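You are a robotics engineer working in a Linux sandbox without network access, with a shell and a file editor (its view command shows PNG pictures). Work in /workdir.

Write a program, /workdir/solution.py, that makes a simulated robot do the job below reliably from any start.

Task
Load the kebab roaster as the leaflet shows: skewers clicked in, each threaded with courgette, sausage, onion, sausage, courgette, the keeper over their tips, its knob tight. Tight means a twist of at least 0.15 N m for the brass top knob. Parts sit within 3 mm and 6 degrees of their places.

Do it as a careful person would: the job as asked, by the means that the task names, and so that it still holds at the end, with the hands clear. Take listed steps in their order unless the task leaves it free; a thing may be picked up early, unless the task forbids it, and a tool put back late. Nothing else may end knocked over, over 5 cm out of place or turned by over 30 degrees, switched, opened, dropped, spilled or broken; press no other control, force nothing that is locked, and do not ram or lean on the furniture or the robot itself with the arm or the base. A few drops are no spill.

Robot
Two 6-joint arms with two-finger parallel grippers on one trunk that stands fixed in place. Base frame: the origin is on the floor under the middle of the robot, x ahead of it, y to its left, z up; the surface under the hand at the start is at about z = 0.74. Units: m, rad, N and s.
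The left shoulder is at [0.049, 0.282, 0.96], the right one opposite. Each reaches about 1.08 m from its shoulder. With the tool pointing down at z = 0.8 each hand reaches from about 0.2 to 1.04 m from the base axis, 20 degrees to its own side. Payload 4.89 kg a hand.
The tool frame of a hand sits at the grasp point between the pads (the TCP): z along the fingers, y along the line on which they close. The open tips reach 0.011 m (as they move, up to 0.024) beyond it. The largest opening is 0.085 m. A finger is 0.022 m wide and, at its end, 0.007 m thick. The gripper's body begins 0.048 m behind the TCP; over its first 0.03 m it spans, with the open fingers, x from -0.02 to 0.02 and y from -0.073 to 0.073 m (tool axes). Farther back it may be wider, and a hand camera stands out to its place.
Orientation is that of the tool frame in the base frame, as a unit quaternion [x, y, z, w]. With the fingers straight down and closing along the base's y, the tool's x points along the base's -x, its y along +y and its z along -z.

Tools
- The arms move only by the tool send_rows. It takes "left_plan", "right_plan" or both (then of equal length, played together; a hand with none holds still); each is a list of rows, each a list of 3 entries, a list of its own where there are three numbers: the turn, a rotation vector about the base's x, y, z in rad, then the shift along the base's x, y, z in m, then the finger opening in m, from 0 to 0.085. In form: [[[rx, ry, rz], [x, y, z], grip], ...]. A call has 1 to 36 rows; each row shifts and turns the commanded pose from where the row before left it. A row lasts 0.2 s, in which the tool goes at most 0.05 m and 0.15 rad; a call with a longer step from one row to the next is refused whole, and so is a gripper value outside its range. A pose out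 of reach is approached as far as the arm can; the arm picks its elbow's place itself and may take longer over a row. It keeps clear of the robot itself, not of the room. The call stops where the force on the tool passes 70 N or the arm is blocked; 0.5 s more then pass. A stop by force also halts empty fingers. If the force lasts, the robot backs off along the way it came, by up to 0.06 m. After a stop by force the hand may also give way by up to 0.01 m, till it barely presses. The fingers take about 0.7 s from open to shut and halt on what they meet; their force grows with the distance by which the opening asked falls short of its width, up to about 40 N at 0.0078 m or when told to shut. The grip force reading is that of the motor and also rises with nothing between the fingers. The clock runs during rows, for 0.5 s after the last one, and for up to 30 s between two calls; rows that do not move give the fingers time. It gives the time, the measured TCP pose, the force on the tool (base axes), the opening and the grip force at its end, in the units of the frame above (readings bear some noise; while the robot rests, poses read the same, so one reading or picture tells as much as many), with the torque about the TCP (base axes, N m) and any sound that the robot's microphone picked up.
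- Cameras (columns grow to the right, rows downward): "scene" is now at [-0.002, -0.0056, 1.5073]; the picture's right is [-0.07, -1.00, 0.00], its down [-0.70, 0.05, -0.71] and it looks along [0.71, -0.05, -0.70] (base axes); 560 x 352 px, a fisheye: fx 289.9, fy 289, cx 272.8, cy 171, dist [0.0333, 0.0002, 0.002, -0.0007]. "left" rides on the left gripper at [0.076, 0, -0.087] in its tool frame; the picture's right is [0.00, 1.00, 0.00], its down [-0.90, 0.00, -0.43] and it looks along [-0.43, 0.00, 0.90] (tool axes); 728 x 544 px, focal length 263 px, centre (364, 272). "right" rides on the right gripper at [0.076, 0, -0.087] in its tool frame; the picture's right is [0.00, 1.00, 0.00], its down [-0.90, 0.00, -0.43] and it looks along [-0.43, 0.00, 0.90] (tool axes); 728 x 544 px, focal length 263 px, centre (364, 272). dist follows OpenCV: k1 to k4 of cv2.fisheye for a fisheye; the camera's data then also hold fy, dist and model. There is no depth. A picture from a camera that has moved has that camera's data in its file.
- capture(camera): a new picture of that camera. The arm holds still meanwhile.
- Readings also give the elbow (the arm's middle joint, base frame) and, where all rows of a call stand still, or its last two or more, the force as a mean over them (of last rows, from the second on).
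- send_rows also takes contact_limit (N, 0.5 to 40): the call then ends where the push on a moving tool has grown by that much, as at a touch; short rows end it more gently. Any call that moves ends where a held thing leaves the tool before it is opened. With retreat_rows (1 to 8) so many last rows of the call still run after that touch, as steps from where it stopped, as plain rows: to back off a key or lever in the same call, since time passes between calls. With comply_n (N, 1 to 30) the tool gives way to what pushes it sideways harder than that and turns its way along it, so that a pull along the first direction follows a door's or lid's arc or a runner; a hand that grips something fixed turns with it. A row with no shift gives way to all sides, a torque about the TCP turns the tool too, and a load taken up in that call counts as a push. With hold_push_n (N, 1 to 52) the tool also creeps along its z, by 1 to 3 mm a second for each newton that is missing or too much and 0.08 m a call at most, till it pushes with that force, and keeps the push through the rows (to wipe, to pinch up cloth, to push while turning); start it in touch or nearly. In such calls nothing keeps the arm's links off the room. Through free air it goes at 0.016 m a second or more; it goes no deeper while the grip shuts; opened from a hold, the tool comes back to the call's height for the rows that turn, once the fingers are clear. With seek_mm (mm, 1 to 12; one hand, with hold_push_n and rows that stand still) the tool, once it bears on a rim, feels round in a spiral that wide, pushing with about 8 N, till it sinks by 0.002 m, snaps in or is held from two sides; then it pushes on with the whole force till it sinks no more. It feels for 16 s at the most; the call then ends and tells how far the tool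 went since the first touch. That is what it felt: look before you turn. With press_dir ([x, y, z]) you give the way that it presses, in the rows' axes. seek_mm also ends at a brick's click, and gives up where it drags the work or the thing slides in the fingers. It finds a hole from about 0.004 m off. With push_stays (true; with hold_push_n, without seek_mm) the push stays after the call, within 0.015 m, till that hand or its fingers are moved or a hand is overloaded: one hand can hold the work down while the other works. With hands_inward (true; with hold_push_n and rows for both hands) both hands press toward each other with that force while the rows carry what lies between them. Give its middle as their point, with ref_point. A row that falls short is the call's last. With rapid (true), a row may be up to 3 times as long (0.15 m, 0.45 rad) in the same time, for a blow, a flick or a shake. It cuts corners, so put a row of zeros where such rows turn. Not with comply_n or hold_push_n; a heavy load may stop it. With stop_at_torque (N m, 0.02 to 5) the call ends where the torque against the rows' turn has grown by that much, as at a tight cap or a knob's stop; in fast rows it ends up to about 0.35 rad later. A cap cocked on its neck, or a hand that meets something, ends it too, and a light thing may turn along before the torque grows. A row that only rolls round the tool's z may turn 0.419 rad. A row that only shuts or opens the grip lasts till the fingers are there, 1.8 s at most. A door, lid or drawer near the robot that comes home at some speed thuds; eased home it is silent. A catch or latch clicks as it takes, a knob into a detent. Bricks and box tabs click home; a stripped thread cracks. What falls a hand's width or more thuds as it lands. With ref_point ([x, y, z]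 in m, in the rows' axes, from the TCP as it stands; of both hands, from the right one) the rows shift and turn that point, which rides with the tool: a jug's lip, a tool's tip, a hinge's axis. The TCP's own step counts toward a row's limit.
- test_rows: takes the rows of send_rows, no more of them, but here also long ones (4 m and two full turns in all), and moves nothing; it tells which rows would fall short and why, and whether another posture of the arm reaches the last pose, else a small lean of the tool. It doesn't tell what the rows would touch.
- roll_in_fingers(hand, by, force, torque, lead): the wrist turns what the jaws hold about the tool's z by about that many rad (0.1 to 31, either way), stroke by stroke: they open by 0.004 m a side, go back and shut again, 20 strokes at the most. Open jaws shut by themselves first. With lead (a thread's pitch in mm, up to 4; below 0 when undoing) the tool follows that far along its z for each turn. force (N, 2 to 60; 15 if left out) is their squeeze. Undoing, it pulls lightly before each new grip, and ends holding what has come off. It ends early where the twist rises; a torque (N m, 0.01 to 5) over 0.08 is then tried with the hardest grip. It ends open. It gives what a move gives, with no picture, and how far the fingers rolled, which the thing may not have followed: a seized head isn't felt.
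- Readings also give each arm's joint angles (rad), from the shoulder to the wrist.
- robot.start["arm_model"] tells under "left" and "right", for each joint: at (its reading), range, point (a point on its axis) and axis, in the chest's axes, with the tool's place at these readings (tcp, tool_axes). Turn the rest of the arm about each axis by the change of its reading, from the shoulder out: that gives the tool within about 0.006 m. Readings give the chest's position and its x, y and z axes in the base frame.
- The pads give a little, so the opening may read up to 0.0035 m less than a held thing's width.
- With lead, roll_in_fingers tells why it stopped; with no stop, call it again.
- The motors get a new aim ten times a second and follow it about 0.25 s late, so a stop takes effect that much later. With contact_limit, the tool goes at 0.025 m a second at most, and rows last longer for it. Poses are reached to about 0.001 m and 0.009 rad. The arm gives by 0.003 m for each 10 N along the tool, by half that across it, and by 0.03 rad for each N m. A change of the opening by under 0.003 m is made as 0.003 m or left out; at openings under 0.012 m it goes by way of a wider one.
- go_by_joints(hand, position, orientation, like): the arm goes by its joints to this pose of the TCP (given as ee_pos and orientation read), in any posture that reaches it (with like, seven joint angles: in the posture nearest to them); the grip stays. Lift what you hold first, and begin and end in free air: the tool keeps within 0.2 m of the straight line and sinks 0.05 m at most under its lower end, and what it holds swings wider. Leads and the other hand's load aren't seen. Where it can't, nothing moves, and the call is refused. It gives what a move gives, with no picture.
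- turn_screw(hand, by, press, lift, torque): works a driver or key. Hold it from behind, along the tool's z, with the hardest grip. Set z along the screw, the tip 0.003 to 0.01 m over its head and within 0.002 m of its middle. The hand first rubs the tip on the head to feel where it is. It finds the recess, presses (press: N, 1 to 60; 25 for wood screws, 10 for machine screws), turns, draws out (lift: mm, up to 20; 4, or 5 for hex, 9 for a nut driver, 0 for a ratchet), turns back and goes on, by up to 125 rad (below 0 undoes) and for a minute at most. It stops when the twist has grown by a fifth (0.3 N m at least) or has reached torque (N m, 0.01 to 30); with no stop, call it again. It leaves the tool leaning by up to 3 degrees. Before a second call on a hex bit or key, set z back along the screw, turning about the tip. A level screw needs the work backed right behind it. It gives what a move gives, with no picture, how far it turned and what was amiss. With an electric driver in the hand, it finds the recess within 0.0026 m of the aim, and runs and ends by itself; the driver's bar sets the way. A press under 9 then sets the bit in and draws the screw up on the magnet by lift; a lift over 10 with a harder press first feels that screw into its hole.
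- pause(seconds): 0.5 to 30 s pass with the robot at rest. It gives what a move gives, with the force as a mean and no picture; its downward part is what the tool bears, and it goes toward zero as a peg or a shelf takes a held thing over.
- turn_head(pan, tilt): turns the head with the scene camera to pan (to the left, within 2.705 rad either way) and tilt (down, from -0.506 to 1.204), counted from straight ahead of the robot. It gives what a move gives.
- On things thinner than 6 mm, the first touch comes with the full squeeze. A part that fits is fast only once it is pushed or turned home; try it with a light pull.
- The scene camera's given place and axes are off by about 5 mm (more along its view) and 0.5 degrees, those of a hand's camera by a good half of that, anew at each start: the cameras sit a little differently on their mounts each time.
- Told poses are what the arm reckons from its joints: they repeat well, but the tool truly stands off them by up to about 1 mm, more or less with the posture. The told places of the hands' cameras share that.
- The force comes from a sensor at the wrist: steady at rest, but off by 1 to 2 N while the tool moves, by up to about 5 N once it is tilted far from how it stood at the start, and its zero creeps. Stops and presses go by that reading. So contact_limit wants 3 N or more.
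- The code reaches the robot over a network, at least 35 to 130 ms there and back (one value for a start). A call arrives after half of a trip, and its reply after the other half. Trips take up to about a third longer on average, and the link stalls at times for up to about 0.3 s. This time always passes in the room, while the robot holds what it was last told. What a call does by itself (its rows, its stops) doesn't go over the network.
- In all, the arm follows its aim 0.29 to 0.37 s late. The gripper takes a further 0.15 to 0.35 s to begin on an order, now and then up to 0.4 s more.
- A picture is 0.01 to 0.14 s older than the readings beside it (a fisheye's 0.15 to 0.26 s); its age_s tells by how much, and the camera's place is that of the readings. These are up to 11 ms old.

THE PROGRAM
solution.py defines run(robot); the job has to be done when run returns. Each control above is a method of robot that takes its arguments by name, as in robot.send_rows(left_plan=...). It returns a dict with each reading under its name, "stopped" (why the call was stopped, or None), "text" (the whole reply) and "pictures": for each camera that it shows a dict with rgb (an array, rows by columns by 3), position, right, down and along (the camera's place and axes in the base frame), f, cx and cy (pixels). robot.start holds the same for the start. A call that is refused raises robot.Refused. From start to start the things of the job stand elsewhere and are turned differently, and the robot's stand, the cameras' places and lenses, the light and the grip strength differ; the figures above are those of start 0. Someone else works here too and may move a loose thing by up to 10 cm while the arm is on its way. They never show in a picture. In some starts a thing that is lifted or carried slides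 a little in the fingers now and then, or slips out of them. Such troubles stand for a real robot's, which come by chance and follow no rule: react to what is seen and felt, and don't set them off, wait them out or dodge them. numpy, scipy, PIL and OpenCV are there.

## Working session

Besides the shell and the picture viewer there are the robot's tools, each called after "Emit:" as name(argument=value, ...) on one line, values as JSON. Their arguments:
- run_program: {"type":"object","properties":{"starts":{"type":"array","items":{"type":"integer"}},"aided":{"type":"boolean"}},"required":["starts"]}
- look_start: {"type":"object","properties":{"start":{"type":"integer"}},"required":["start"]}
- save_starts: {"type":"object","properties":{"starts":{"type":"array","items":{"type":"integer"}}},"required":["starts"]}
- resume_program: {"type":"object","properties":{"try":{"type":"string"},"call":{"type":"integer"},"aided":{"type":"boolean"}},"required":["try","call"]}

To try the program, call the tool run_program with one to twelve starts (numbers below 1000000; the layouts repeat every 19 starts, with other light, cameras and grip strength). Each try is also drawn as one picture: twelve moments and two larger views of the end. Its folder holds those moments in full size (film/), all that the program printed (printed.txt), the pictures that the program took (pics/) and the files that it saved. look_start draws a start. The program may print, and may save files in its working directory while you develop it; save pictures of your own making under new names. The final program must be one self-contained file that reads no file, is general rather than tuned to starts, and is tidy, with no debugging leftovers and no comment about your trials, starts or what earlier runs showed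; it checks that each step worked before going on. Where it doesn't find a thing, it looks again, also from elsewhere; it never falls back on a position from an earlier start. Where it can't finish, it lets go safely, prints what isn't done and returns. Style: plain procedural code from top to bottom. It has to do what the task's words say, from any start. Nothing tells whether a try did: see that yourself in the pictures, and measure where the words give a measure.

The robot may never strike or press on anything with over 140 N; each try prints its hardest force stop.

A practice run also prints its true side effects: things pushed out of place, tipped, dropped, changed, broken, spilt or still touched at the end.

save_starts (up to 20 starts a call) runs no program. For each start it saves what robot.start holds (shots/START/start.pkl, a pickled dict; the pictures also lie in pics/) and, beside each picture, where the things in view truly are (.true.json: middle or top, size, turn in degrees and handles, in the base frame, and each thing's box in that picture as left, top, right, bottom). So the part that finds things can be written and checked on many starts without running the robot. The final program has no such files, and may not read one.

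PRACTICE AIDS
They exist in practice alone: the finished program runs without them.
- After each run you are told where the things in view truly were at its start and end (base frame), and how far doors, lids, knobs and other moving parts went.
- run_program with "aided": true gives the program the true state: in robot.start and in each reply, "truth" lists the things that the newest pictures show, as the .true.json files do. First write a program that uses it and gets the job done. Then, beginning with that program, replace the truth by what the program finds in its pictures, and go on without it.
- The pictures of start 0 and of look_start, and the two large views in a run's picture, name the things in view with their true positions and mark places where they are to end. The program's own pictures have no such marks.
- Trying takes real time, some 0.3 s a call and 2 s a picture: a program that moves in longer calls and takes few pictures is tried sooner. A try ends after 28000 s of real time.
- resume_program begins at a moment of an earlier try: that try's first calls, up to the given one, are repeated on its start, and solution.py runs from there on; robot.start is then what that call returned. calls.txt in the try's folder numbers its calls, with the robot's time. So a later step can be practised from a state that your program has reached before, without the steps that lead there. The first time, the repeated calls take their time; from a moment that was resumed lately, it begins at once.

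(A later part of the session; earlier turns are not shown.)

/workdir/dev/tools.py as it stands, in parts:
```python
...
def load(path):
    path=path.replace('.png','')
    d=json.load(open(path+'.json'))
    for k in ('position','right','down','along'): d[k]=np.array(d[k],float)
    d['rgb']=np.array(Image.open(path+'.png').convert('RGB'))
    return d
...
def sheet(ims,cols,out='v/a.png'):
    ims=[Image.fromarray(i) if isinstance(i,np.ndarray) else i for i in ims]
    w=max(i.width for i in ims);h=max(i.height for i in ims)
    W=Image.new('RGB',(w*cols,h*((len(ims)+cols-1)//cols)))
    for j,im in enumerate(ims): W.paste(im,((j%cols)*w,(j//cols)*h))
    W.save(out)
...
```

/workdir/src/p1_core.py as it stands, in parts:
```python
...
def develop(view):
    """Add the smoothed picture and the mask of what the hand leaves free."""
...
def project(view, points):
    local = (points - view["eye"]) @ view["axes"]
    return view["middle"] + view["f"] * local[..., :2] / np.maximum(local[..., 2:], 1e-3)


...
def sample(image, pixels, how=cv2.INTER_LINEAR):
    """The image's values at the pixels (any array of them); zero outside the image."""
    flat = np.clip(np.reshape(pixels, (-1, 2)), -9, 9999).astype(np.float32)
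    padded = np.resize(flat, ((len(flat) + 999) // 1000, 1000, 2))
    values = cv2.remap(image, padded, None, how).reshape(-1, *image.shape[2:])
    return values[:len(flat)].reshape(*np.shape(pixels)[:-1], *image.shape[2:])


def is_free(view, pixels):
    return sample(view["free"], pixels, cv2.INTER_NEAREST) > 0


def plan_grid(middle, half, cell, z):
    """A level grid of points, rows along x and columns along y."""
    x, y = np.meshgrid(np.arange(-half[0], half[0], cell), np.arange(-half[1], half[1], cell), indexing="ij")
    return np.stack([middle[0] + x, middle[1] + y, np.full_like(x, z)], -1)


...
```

Emit:
run_program(starts=[1,2,3,4,8,13,14,17])

```text
start 1: the program ran to its end; ended at 65 s after 43 calls; force stops 0; side effects: none; picture: runs/008_start1/film.png
truly, at the start (base frame, m): courgette round middle [0.803, 0.307, 0.759], turned 146.0 degrees; courgette round middle [0.466, 0.373, 0.759], turned -117.0 degrees; courgette round middle [0.5, 0.164, 0.762], turned 162.0 degrees; sausage chunk middle [0.778, -0.309, 0.764], turned 59.0 degrees; sausage chunk middle [0.658, -0.263, 0.764], turned -40.0 degrees; sausage chunk middle [0.645, -0.382, 0.764], turned 15.0 degrees; red onion round middle [0.581, -0.16, 0.76], turned 146.0 degrees; red onion round middle [0.515, 0.268, 0.76], turned -158.0 degrees; red onion round middle [0.493, -0.123, 0.76], turned -117.0 degrees; sausage chunk middle [0.781, -0.245, 0.764], turned 142.0 degrees; sausage chunk middle [0.483, -0.377, 0.764], turned 170.0 degrees; sausage chunk middle [0.728, -0.263, 0.764], turned 70.0 degrees; courgette round middle [0.557, 0.349, 0.762], turned 137.0 degrees; courgette round middle [0.551, -0.015, 0.762], turned 68.0 degrees; courgette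 round middle [0.623, 0.165, 0.762], turned -86.0 degrees; three-armed keeper middle [0.708, 0.27, 0.759], turned -90.0 degrees
truly, at the end (base frame, m): courgette round middle [0.803, 0.307, 0.759], turned 146.0 degrees; courgette round middle [0.466, 0.373, 0.759], turned -117.0 degrees; courgette round middle [0.5, 0.164, 0.762], turned 162.0 degrees; sausage chunk middle [0.778, -0.309, 0.764], turned 59.0 degrees; sausage chunk middle [0.658, -0.263, 0.764], turned -40.0 degrees; sausage chunk middle [0.645, -0.382, 0.764], turned 15.0 degrees; red onion round middle [0.581, -0.16, 0.76], turned 146.0 degrees; red onion round middle [0.515, 0.268, 0.76], turned -158.0 degrees; red onion round middle [0.493, -0.123, 0.76], turned -117.0 degrees; sausage chunk middle [0.781, -0.245, 0.764], turned 142.0 degrees; sausage chunk middle [0.483, -0.377, 0.764], turned 170.0 degrees; sausage chunk middle [0.728, -0.263, 0.764], turned 70.0 degrees; courgette round middle [0.557, 0.349, 0.762], turned 137.0 degrees; courgette round middle [0.551, -0.015, 0.762], turned 68.0 degrees; courgette round middle [0.623, 0.165, 0.762], turned -86.0 degrees; three-armed keeper middle [0.708, 0.27, 0.759], turned -90.0 degrees
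C [ 0.694 -0.024  0.765]

start 2: the program ran to its end; ended at 65 s after 43 calls; force stops 0; side effects: none; picture: runs/008_start2/film.png
truly, at the start (base frame, m): courgette round middle [0.646, 0.452, 0.762], turned 86.0 degrees; courgette round middle [0.712, 0.523, 0.757], turned -117.0 degrees; courgette round middle [0.629, 0.372, 0.762], turned -28.0 degrees; sausage chunk middle [0.74, -0.295, 0.764], turned -94.0 degrees; sausage chunk middle [0.509, -0.257, 0.757], turned -60.0 degrees; sausage chunk middle [0.51, -0.1, 0.757], turned 17.0 degrees; red onion round middle [0.678, -0.06, 0.76], turned -101.0 degrees; red onion round middle [0.596, -0.207, 0.76], turned 92.0 degrees; red onion round middle [0.555, 0.189, 0.76], turned 74.0 degrees; sausage chunk middle [0.875, -0.16, 0.753], turned -83.0 degrees; sausage chunk middle [0.737, -0.074, 0.764], turned -44.0 degrees; sausage chunk middle [0.576, -0.108, 0.764], turned -110.0 degrees; courgette round middle [0.571, 0.527, 0.756], turned 123.0 degrees; courgette round middle [0.648, 0.306, 0.762], turned 172.0 degrees; courgette round middle [0.655, 0.247, 0.762], turned -7.0 degrees; three-armed keeper middle [0.783, 0.346, 0.759], turned 105.0 degrees
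truly, at the end (base frame, m): courgette round middle [0.646, 0.452, 0.762], turned 86.0 degrees; courgette round middle [0.712, 0.523, 0.757], turned -117.0 degrees; courgette round middle [0.629, 0.372, 0.762], turned -28.0 degrees; sausage chunk middle [0.74, -0.295, 0.764], turned -94.0 degrees; sausage chunk middle [0.509, -0.257, 0.757], turned -60.0 degrees; sausage chunk middle [0.51, -0.1, 0.757], turned 17.0 degrees; red onion round middle [0.678, -0.06, 0.76], turned -101.0 degrees; red onion round middle [0.596, -0.207, 0.76], turned 92.0 degrees; red onion round middle [0.555, 0.189, 0.76], turned 74.0 degrees; sausage chunk middle [0.875, -0.16, 0.753], turned -83.0 degrees; sausage chunk middle [0.737, -0.074, 0.764], turned -44.0 degrees; sausage chunk middle [0.576, -0.108, 0.764], turned -110.0 degrees; courgette round middle [0.571, 0.527, 0.756], turned 123.0 degrees; courgette round middle [0.648, 0.306, 0.762], turned 172.0 degrees; courgette round middle [0.655, 0.247, 0.762], turned -7.0 degrees; three-armed keeper middle [0.783, 0.346, 0.759], turned 105.0 degrees
C [0.734 0.08  0.765]

start 3: the program ran to its end; ended at 66 s after 43 calls; force stops 0; side effects: none; picture: runs/008_start3/film.png
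truly, at the start (base frame, m): courgette round middle [0.579, 0.319, 0.759], turned 175.0 degrees; courgette round middle [0.488, 0.209, 0.762], turned -37.0 degrees; courgette round middle [0.601, 0.084, 0.762], turned 177.0 degrees; sausage chunk middle [0.479, -0.492, 0.764], turned 86.0 degrees; sausage chunk middle [0.678, -0.464, 0.764], turned -162.0 degrees; sausage chunk middle [0.602, -0.364, 0.764], turned -98.0 degrees; red onion round middle [0.525, -0.254, 0.76], turned -166.0 degrees; red onion round middle [0.534, -0.131, 0.76], turned -128.0 degrees; red onion round middle [0.539, 0.02, 0.76], turned 108.0 degrees; sausage chunk middle [0.668, -0.368, 0.764], turned -85.0 degrees; sausage chunk middle [0.639, -0.237, 0.764], turned -74.0 degrees; sausage chunk middle [0.816, -0.363, 0.753], turned -87.0 degrees; courgette round middle [0.785, 0.154, 0.762], turned 113.0 degrees; courgette round middle [0.719, 0.153, 0.762], turned 7.0 degrees; courgette round middle [0.46, 0.316, 0.757], turned -71.0 degrees; three-armed keeper middle [0.715, 0.297, 0.759], turned 117.0 degrees
truly, at the end (base frame, m): courgette round middle [0.579, 0.319, 0.759], turned 175.0 degrees; courgette round middle [0.488, 0.209, 0.762], turned -37.0 degrees; courgette round middle [0.601, 0.084, 0.762], turned 177.0 degrees; sausage chunk middle [0.479, -0.492, 0.764], turned 86.0 degrees; sausage chunk middle [0.678, -0.464, 0.764], turned -162.0 degrees; sausage chunk middle [0.602, -0.364, 0.764], turned -98.0 degrees; red onion round middle [0.525, -0.254, 0.76], turned -166.0 degrees; red onion round middle [0.534, -0.131, 0.76], turned -128.0 degrees; red onion round middle [0.539, 0.02, 0.76], turned 108.0 degrees; sausage chunk middle [0.668, -0.368, 0.764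], turned -85.0 degrees; sausage chunk middle [0.639, -0.237, 0.764], turned -74.0 degrees; sausage chunk middle [0.816, -0.363, 0.753], turned -87.0 degrees; courgette round middle [0.785, 0.154, 0.762], turned 113.0 degrees; courgette round middle [0.719, 0.153, 0.762], turned 7.0 degrees; courgette round middle [0.46, 0.316, 0.757], turned -71.0 degrees; three-armed keeper middle [0.715, 0.297, 0.759], turned 117.0 degrees
C [ 0.682 -0.116  0.765]

start 4: the program ran to its end; ended at 66 s after 43 calls; force stops 0; side effects: none; picture: runs/008_start4/film.png
truly, at the start (base frame, m): courgette round middle [0.719, 0.135, 0.762], turned 117.0 degrees; courgette round middle [0.845, 0.322, 0.762], turned -151.0 degrees; courgette round middle [0.956, 0.276, 0.758], turned 57.0 degrees; sausage chunk middle [0.809, -0.227, 0.764], turned 144.0 degrees; sausage chunk middle [0.711, -0.33, 0.764], turned -31.0 degrees; sausage chunk middle [0.732, -0.515, 0.757], turned -81.0 degrees; red onion round middle [0.876, -0.323, 0.76], turned 2.0 degrees; red onion round middle [0.688, -0.045, 0.76], turned 3.0 degrees; red onion round middle [0.74, 0.288, 0.76], turned 88.0 degrees; sausage chunk middle [0.811, -0.372, 0.764], turned 46.0 degrees; sausage chunk middle [0.781, -0.488, 0.764], turned 62.0 degrees; sausage chunk middle [0.919, -0.388, 0.764], turned -41.0 degrees; courgette round middle [0.94, 0.162, 0.762], turned -87.0 degrees; courgette round middle [0.753, 0.209, 0.762], turned -31.0 degrees; courgette round middle [0.645, 0.152, 0.762], turned 179.0 degrees; three-armed keeper middle [0.858, 0.22, 0.759], turned -90.0 degrees
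truly, at the end (base frame, m): courgette round middle [0.719, 0.135, 0.762], turned 117.0 degrees; courgette round middle [0.845, 0.322, 0.762], turned -151.0 degrees; courgette round middle [0.956, 0.276, 0.758], turned 57.0 degrees; sausage chunk middle [0.809, -0.227, 0.764], turned 144.0 degrees; sausage chunk middle [0.711, -0.33, 0.764], turned -31.0 degrees; sausage chunk middle [0.732, -0.515, 0.757], turned -81.0 degrees; red onion round middle [0.876, -0.323, 0.76], turned 2.0 degrees; red onion round middle [0.688, -0.045, 0.76], turned 3.0 degrees; red onion round middle [0.74, 0.288, 0.76], turned 88.0 degrees; sausage chunk middle [0.811, -0.372, 0.764], turned 46.0 degrees; sausage chunk middle [0.781, -0.488, 0.764], turned 62.0 degrees; sausage chunk middle [0.919, -0.388, 0.764], turned -41.0 degrees; courgette round middle [0.94, 0.162, 0.762], turned -87.0 degrees; courgette round middle [0.753, 0.209, 0.762], turned -31.0 degrees; courgette round middle [0.645, 0.152, 0.762], turned 179.0 degrees; three-armed keeper middle [0.858, 0.22, 0.759], turned -90.0 degrees
C [ 0.826 -0.06   0.765]

start 8: the program ran to its end; ended at 65 s after 43 calls; force stops 0; side effects: none; picture: runs/008_start8/film.png
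truly, at the start (base frame, m): courgette round middle [0.603, 0.458, 0.762], turned -8.0 degrees; courgette round middle [0.667, 0.253, 0.762], turned 173.0 degrees; courgette round middle [0.554, 0.05, 0.762], turned 112.0 degrees; sausage chunk middle [0.776, -0.305, 0.764], turned -50.0 degrees; sausage chunk middle [0.765, -0.157, 0.764], turned -142.0 degrees; sausage chunk middle [0.594, -0.084, 0.764], turned -55.0 degrees; red onion round middle [0.84, -0.165, 0.76], turned -153.0 degrees; red onion round middle [0.738, -0.087, 0.76], turned 80.0 degrees; red onion round middle [0.577, 0.205, 0.76], turned -48.0 degrees; sausage chunk middle [0.664, -0.116, 0.764], turned -29.0 degrees; sausage chunk middle [0.876, 0.023, 0.754], turned 90.0 degrees; sausage chunk middle [0.552, -0.379, 0.753], turned 1.0 degrees; courgette round middle [0.708, 0.496, 0.762], turned 37.0 degrees; courgette round middle [0.587, 0.309, 0.762], turned 160.0 degrees; courgette round middle [0.837, 0.214, 0.762], turned 54.0 degrees; three-armed keeper middle [0.694, 0.389, 0.759], turned 175.0 degrees
truly, at the end (base frame, m): courgette round middle [0.603, 0.458, 0.762], turned -8.0 degrees; courgette round middle [0.667, 0.253, 0.762], turned 173.0 degrees; courgette round middle [0.554, 0.05, 0.762], turned 112.0 degrees; sausage chunk middle [0.776, -0.305, 0.764], turned -50.0 degrees; sausage chunk middle [0.765, -0.157, 0.764], turned -142.0 degrees; sausage chunk middle [0.594, -0.084, 0.764], turned -55.0 degrees; red onion round middle [0.84, -0.165, 0.76], turned -153.0 degrees; red onion round middle [0.738, -0.087, 0.76], turned 80.0 degrees; red onion round middle [0.577, 0.205, 0.76], turned -48.0 degrees; sausage chunk middle [0.664, -0.116, 0.764], turned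 -29.0 degrees; sausage chunk middle [0.876, 0.023, 0.754], turned 90.0 degrees; sausage chunk middle [0.552, -0.379, 0.753], turned 1.0 degrees; courgette round middle [0.708, 0.496, 0.762], turned 37.0 degrees; courgette round middle [0.587, 0.309, 0.762], turned 160.0 degrees; courgette round middle [0.837, 0.214, 0.762], turned 54.0 degrees; three-armed keeper middle [0.694, 0.389, 0.759], turned 175.0 degrees
C [0.742 0.068 0.765]

start 13: the program ran to its end; ended at 65 s after 43 calls; force stops 0; side effects: none; picture: runs/008_start13/film.png
truly, at the start (base frame, m): courgette round middle [0.587, 0.265, 0.762], turned 109.0 degrees; courgette round middle [0.894, 0.218, 0.762], turned -62.0 degrees; courgette round middle [0.576, 0.057, 0.762], turned -13.0 degrees; sausage chunk middle [0.808, -0.476, 0.764], turned -29.0 degrees; sausage chunk middle [0.655, -0.3, 0.764], turned -73.0 degrees; sausage chunk middle [0.775, -0.573, 0.753], turned 180.0 degrees; red onion round middle [0.631, -0.372, 0.76], turned -19.0 degrees; red onion round middle [0.638, -0.242, 0.76], turned 21.0 degrees; red onion round middle [0.675, 0.163, 0.76], turned 120.0 degrees; sausage chunk middle [0.635, -0.565, 0.752], turned -60.0 degrees; sausage chunk middle [0.803, -0.415, 0.764], turned 159.0 degrees; sausage chunk middle [0.651, -0.124, 0.764], turned 151.0 degrees; courgette round middle [0.886, 0.073, 0.762], turned -112.0 degrees; courgette round middle [0.711, 0.084, 0.762], turned 43.0 degrees; courgette round middle [0.726, 0.014, 0.762], turned -4.0 degrees; three-armed keeper middle [0.808, 0.17, 0.759], turned -90.0 degrees
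truly, at the end (base frame, m): courgette round middle [0.587, 0.265, 0.762], turned 109.0 degrees; courgette round middle [0.894, 0.218, 0.762], turned -62.0 degrees; courgette round middle [0.576, 0.057, 0.762], turned -13.0 degrees; sausage chunk middle [0.808, -0.476, 0.764], turned -29.0 degrees; sausage chunk middle [0.655, -0.3, 0.764], turned -73.0 degrees; sausage chunk middle [0.775, -0.573, 0.753], turned 180.0 degrees; red onion round middle [0.631, -0.372, 0.76], turned -19.0 degrees; red onion round middle [0.638, -0.242, 0.76], turned 21.0 degrees; red onion round middle [0.675, 0.163, 0.76], turned 120.0 degrees; sausage chunk middle [0.635, -0.565, 0.752], turned -60.0 degrees; sausage chunk middle [0.803, -0.415, 0.764], turned 159.0 degrees; sausage chunk middle [0.651, -0.124, 0.764], turned 151.0 degrees; courgette round middle [0.886, 0.073, 0.762], turned -112.0 degrees; courgette round middle [0.711, 0.084, 0.762], turned 43.0 degrees; courgette round middle [0.726, 0.014, 0.762], turned -4.0 degrees; three-armed keeper middle [0.808, 0.17, 0.759], turned -90.0 degrees
C [ 0.79  -0.108  0.765]

start 14: the program ran to its end; ended at 70 s after 43 calls; force stops 0; side effects: none; picture: runs/008_start14/film.png
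truly, at the start (base frame, m): courgette round middle [0.578, 0.359, 0.762], turned 139.0 degrees; courgette round middle [0.565, 0.294, 0.758], turned 87.0 degrees; courgette round middle [0.726, 0.438, 0.762], turned 158.0 degrees; sausage chunk middle [0.623, -0.124, 0.764], turned 50.0 degrees; sausage chunk middle [0.548, -0.197, 0.753], turned 86.0 degrees; sausage chunk middle [0.842, -0.245, 0.764], turned 95.0 degrees; red onion round middle [0.776, -0.277, 0.76], turned 7.0 degrees; red onion round middle [0.632, -0.02, 0.76], turned 81.0 degrees; red onion round middle [0.766, -0.044, 0.76], turned -178.0 degrees; sausage chunk middle [0.808, -0.112, 0.764], turned -85.0 degrees; sausage chunk middle [0.577, -0.266, 0.764], turned -137.0 degrees; sausage chunk middle [0.71, -0.214, 0.764], turned 56.0 degrees; courgette round middle [0.789, 0.303, 0.762], turned -103.0 degrees; courgette round middle [0.566, 0.479, 0.759], turned -122.0 degrees; courgette round middle [0.698, 0.288, 0.762], turned 85.0 degrees; three-armed keeper middle [0.835, 0.417, 0.759], turned 47.0 degrees
truly, at the end (base frame, m): courgette round middle [0.578, 0.359, 0.762], turned 139.0 degrees; courgette round middle [0.565, 0.294, 0.758], turned 87.0 degrees; courgette round middle [0.726, 0.438, 0.762], turned 158.0 degrees; sausage chunk middle [0.623, -0.124, 0.764], turned 50.0 degrees; sausage chunk middle [0.548, -0.197, 0.753], turned 86.0 degrees; sausage chunk middle [0.842, -0.245, 0.764], turned 95.0 degrees; red onion round middle [0.776, -0.277, 0.76], turned 7.0 degrees; red onion round middle [0.632, -0.02, 0.76], turned 81.0 degrees; red onion round middle [0.766, -0.044, 0.76], turned -178.0 degrees; sausage chunk middle [0.808, -0.112, 0.764], turned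 -85.0 degrees; sausage chunk middle [0.577, -0.266, 0.764], turned -137.0 degrees; sausage chunk middle [0.71, -0.214, 0.764], turned 56.0 degrees; courgette round middle [0.789, 0.303, 0.762], turned -103.0 degrees; courgette round middle [0.566, 0.479, 0.759], turned -122.0 degrees; courgette round middle [0.698, 0.288, 0.762], turned 85.0 degrees; three-armed keeper middle [0.835, 0.417, 0.759], turned 47.0 degrees
C [0.786 0.072 0.765]

start 17: the program ran to its end; ended at 68 s after 43 calls; force stops 0; side effects: none; picture: runs/008_start17/film.png
truly, at the start (base frame, m): courgette round middle [0.516, 0.447, 0.759], turned 88.0 degrees; courgette round middle [0.582, 0.343, 0.762], turned 42.0 degrees; courgette round middle [0.627, 0.253, 0.762], turned 122.0 degrees; sausage chunk middle [0.58, -0.059, 0.764], turned -27.0 degrees; sausage chunk middle [0.601, -0.365, 0.757], turned 45.0 degrees; sausage chunk middle [0.701, -0.25, 0.764], turned -69.0 degrees; red onion round middle [0.798, -0.194, 0.76], turned -42.0 degrees; red onion round middle [0.767, -0.118, 0.76], turned -169.0 degrees; red onion round middle [0.511, 0.212, 0.755], turned 176.0 degrees; sausage chunk middle [0.6, -0.191, 0.764], turned -116.0 degrees; sausage chunk middle [0.497, -0.325, 0.754], turned 86.0 degrees; sausage chunk middle [0.577, -0.116, 0.764], turned 142.0 degrees; courgette round middle [0.657, 0.418, 0.762], turned -22.0 degrees; courgette round middle [0.535, 0.521, 0.758], turned 13.0 degrees; courgette round middle [0.647, 0.527, 0.756], turned 173.0 degrees; three-armed keeper middle [0.785, 0.352, 0.759], turned -45.0 degrees
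truly, at the end (base frame, m): courgette round middle [0.516, 0.447, 0.759], turned 88.0 degrees; courgette round middle [0.582, 0.343, 0.762], turned 42.0 degrees; courgette round middle [0.627, 0.253, 0.762], turned 122.0 degrees; sausage chunk middle [0.58, -0.059, 0.764], turned -27.0 degrees; sausage chunk middle [0.601, -0.365, 0.757], turned 45.0 degrees; sausage chunk middle [0.701, -0.25, 0.764], turned -69.0 degrees; red onion round middle [0.798, -0.194, 0.76], turned -42.0 degrees; red onion round middle [0.767, -0.118, 0.76], turned -169.0 degrees; red onion round middle [0.511, 0.212, 0.755], turned 176.0 degrees; sausage chunk middle [0.6, -0.191, 0.764], turned -116.0 degrees; sausage chunk middle [0.497, -0.325, 0.754], turned 86.0 degrees; sausage chunk middle [0.577, -0.116, 0.764], turned 142.0 degrees; courgette round middle [0.657, 0.418, 0.762], turned -22.0 degrees; courgette round middle [0.535, 0.521, 0.758], turned 13.0 degrees; courgette round middle [0.647, 0.527, 0.756], turned 173.0 degrees; three-armed keeper middle [0.785, 0.352, 0.759], turned -45.0 degrees
C [0.73  0.088 0.765]
```

```bash
cd /workdir; cat > dev/lib.py <<'EOF'
import sys, pickle, glob, json, time
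sys.path.insert(0,'/workdir/dev')
from tools import zoom, sheet
from PIL import Image, ImageDraw
for _f in sorted(glob.glob('/workdir/src/p*.py')): exec(compile(open(_f).read(),_f,'exec'))
np.set_printoptions(precision=4, suppress=True, linewidth=200)
def views_of(run):
    L,keep=pickle.load(open(f'/workdir/runs/{run}/log.pkl','rb'))
    out=[]
    for d in L:
        d=dict(d); d['rgb']=cv2.imdecode(d.pop('png'),1); out.append(develop(d))
    return out,keep
def truth(i):
    T={}
    for c in ['scene','left','right']:
        for t in json.load(open(f'/workdir/shots/{i%19}/pics/000_{c}.true.json'))['things']: T[(t['name'],tuple(t['centre']))]=t
    return list(T.values())
EOF
python3 - <<'EOF'
exec(open('/workdir/dev/lib.py').read())
ims=[]
for s,C in ((1,(0.694,-0.024)),(8,(0.742,0.068)),(13,(0.79,-0.108)),(14,(0.786,0.072))):
    V,_=views_of(f'008_start{s}')
    g=plan_grid(np.array(C)+[0.0,0],(0.3,0.56),0.0014,0.752)[::-1,::-1]
    im=np.zeros(g.shape,np.uint8)
    for k,half in ((1,1),(7,-1),(0,1),(6,-1)):
        uv=project(V[k],g); m=is_free(V[k],uv)&((g[...,1]-C[1])*half>(0.2 if k in(0,6) else 0))
        im[m]=sample(V[k]['rgb'],uv)[m]
    ims.append(im)
sheet(ims,2)
V,_=views_of('008_start14')
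sheet([cv2.resize((v['rgb']*(0.5+0.5*v['free'][...,None])).astype(np.uint8),(400,299),interpolation=cv2.INTER_AREA) for v in V],4,'v/b.png')
EOF
```

```text
(no output)
```

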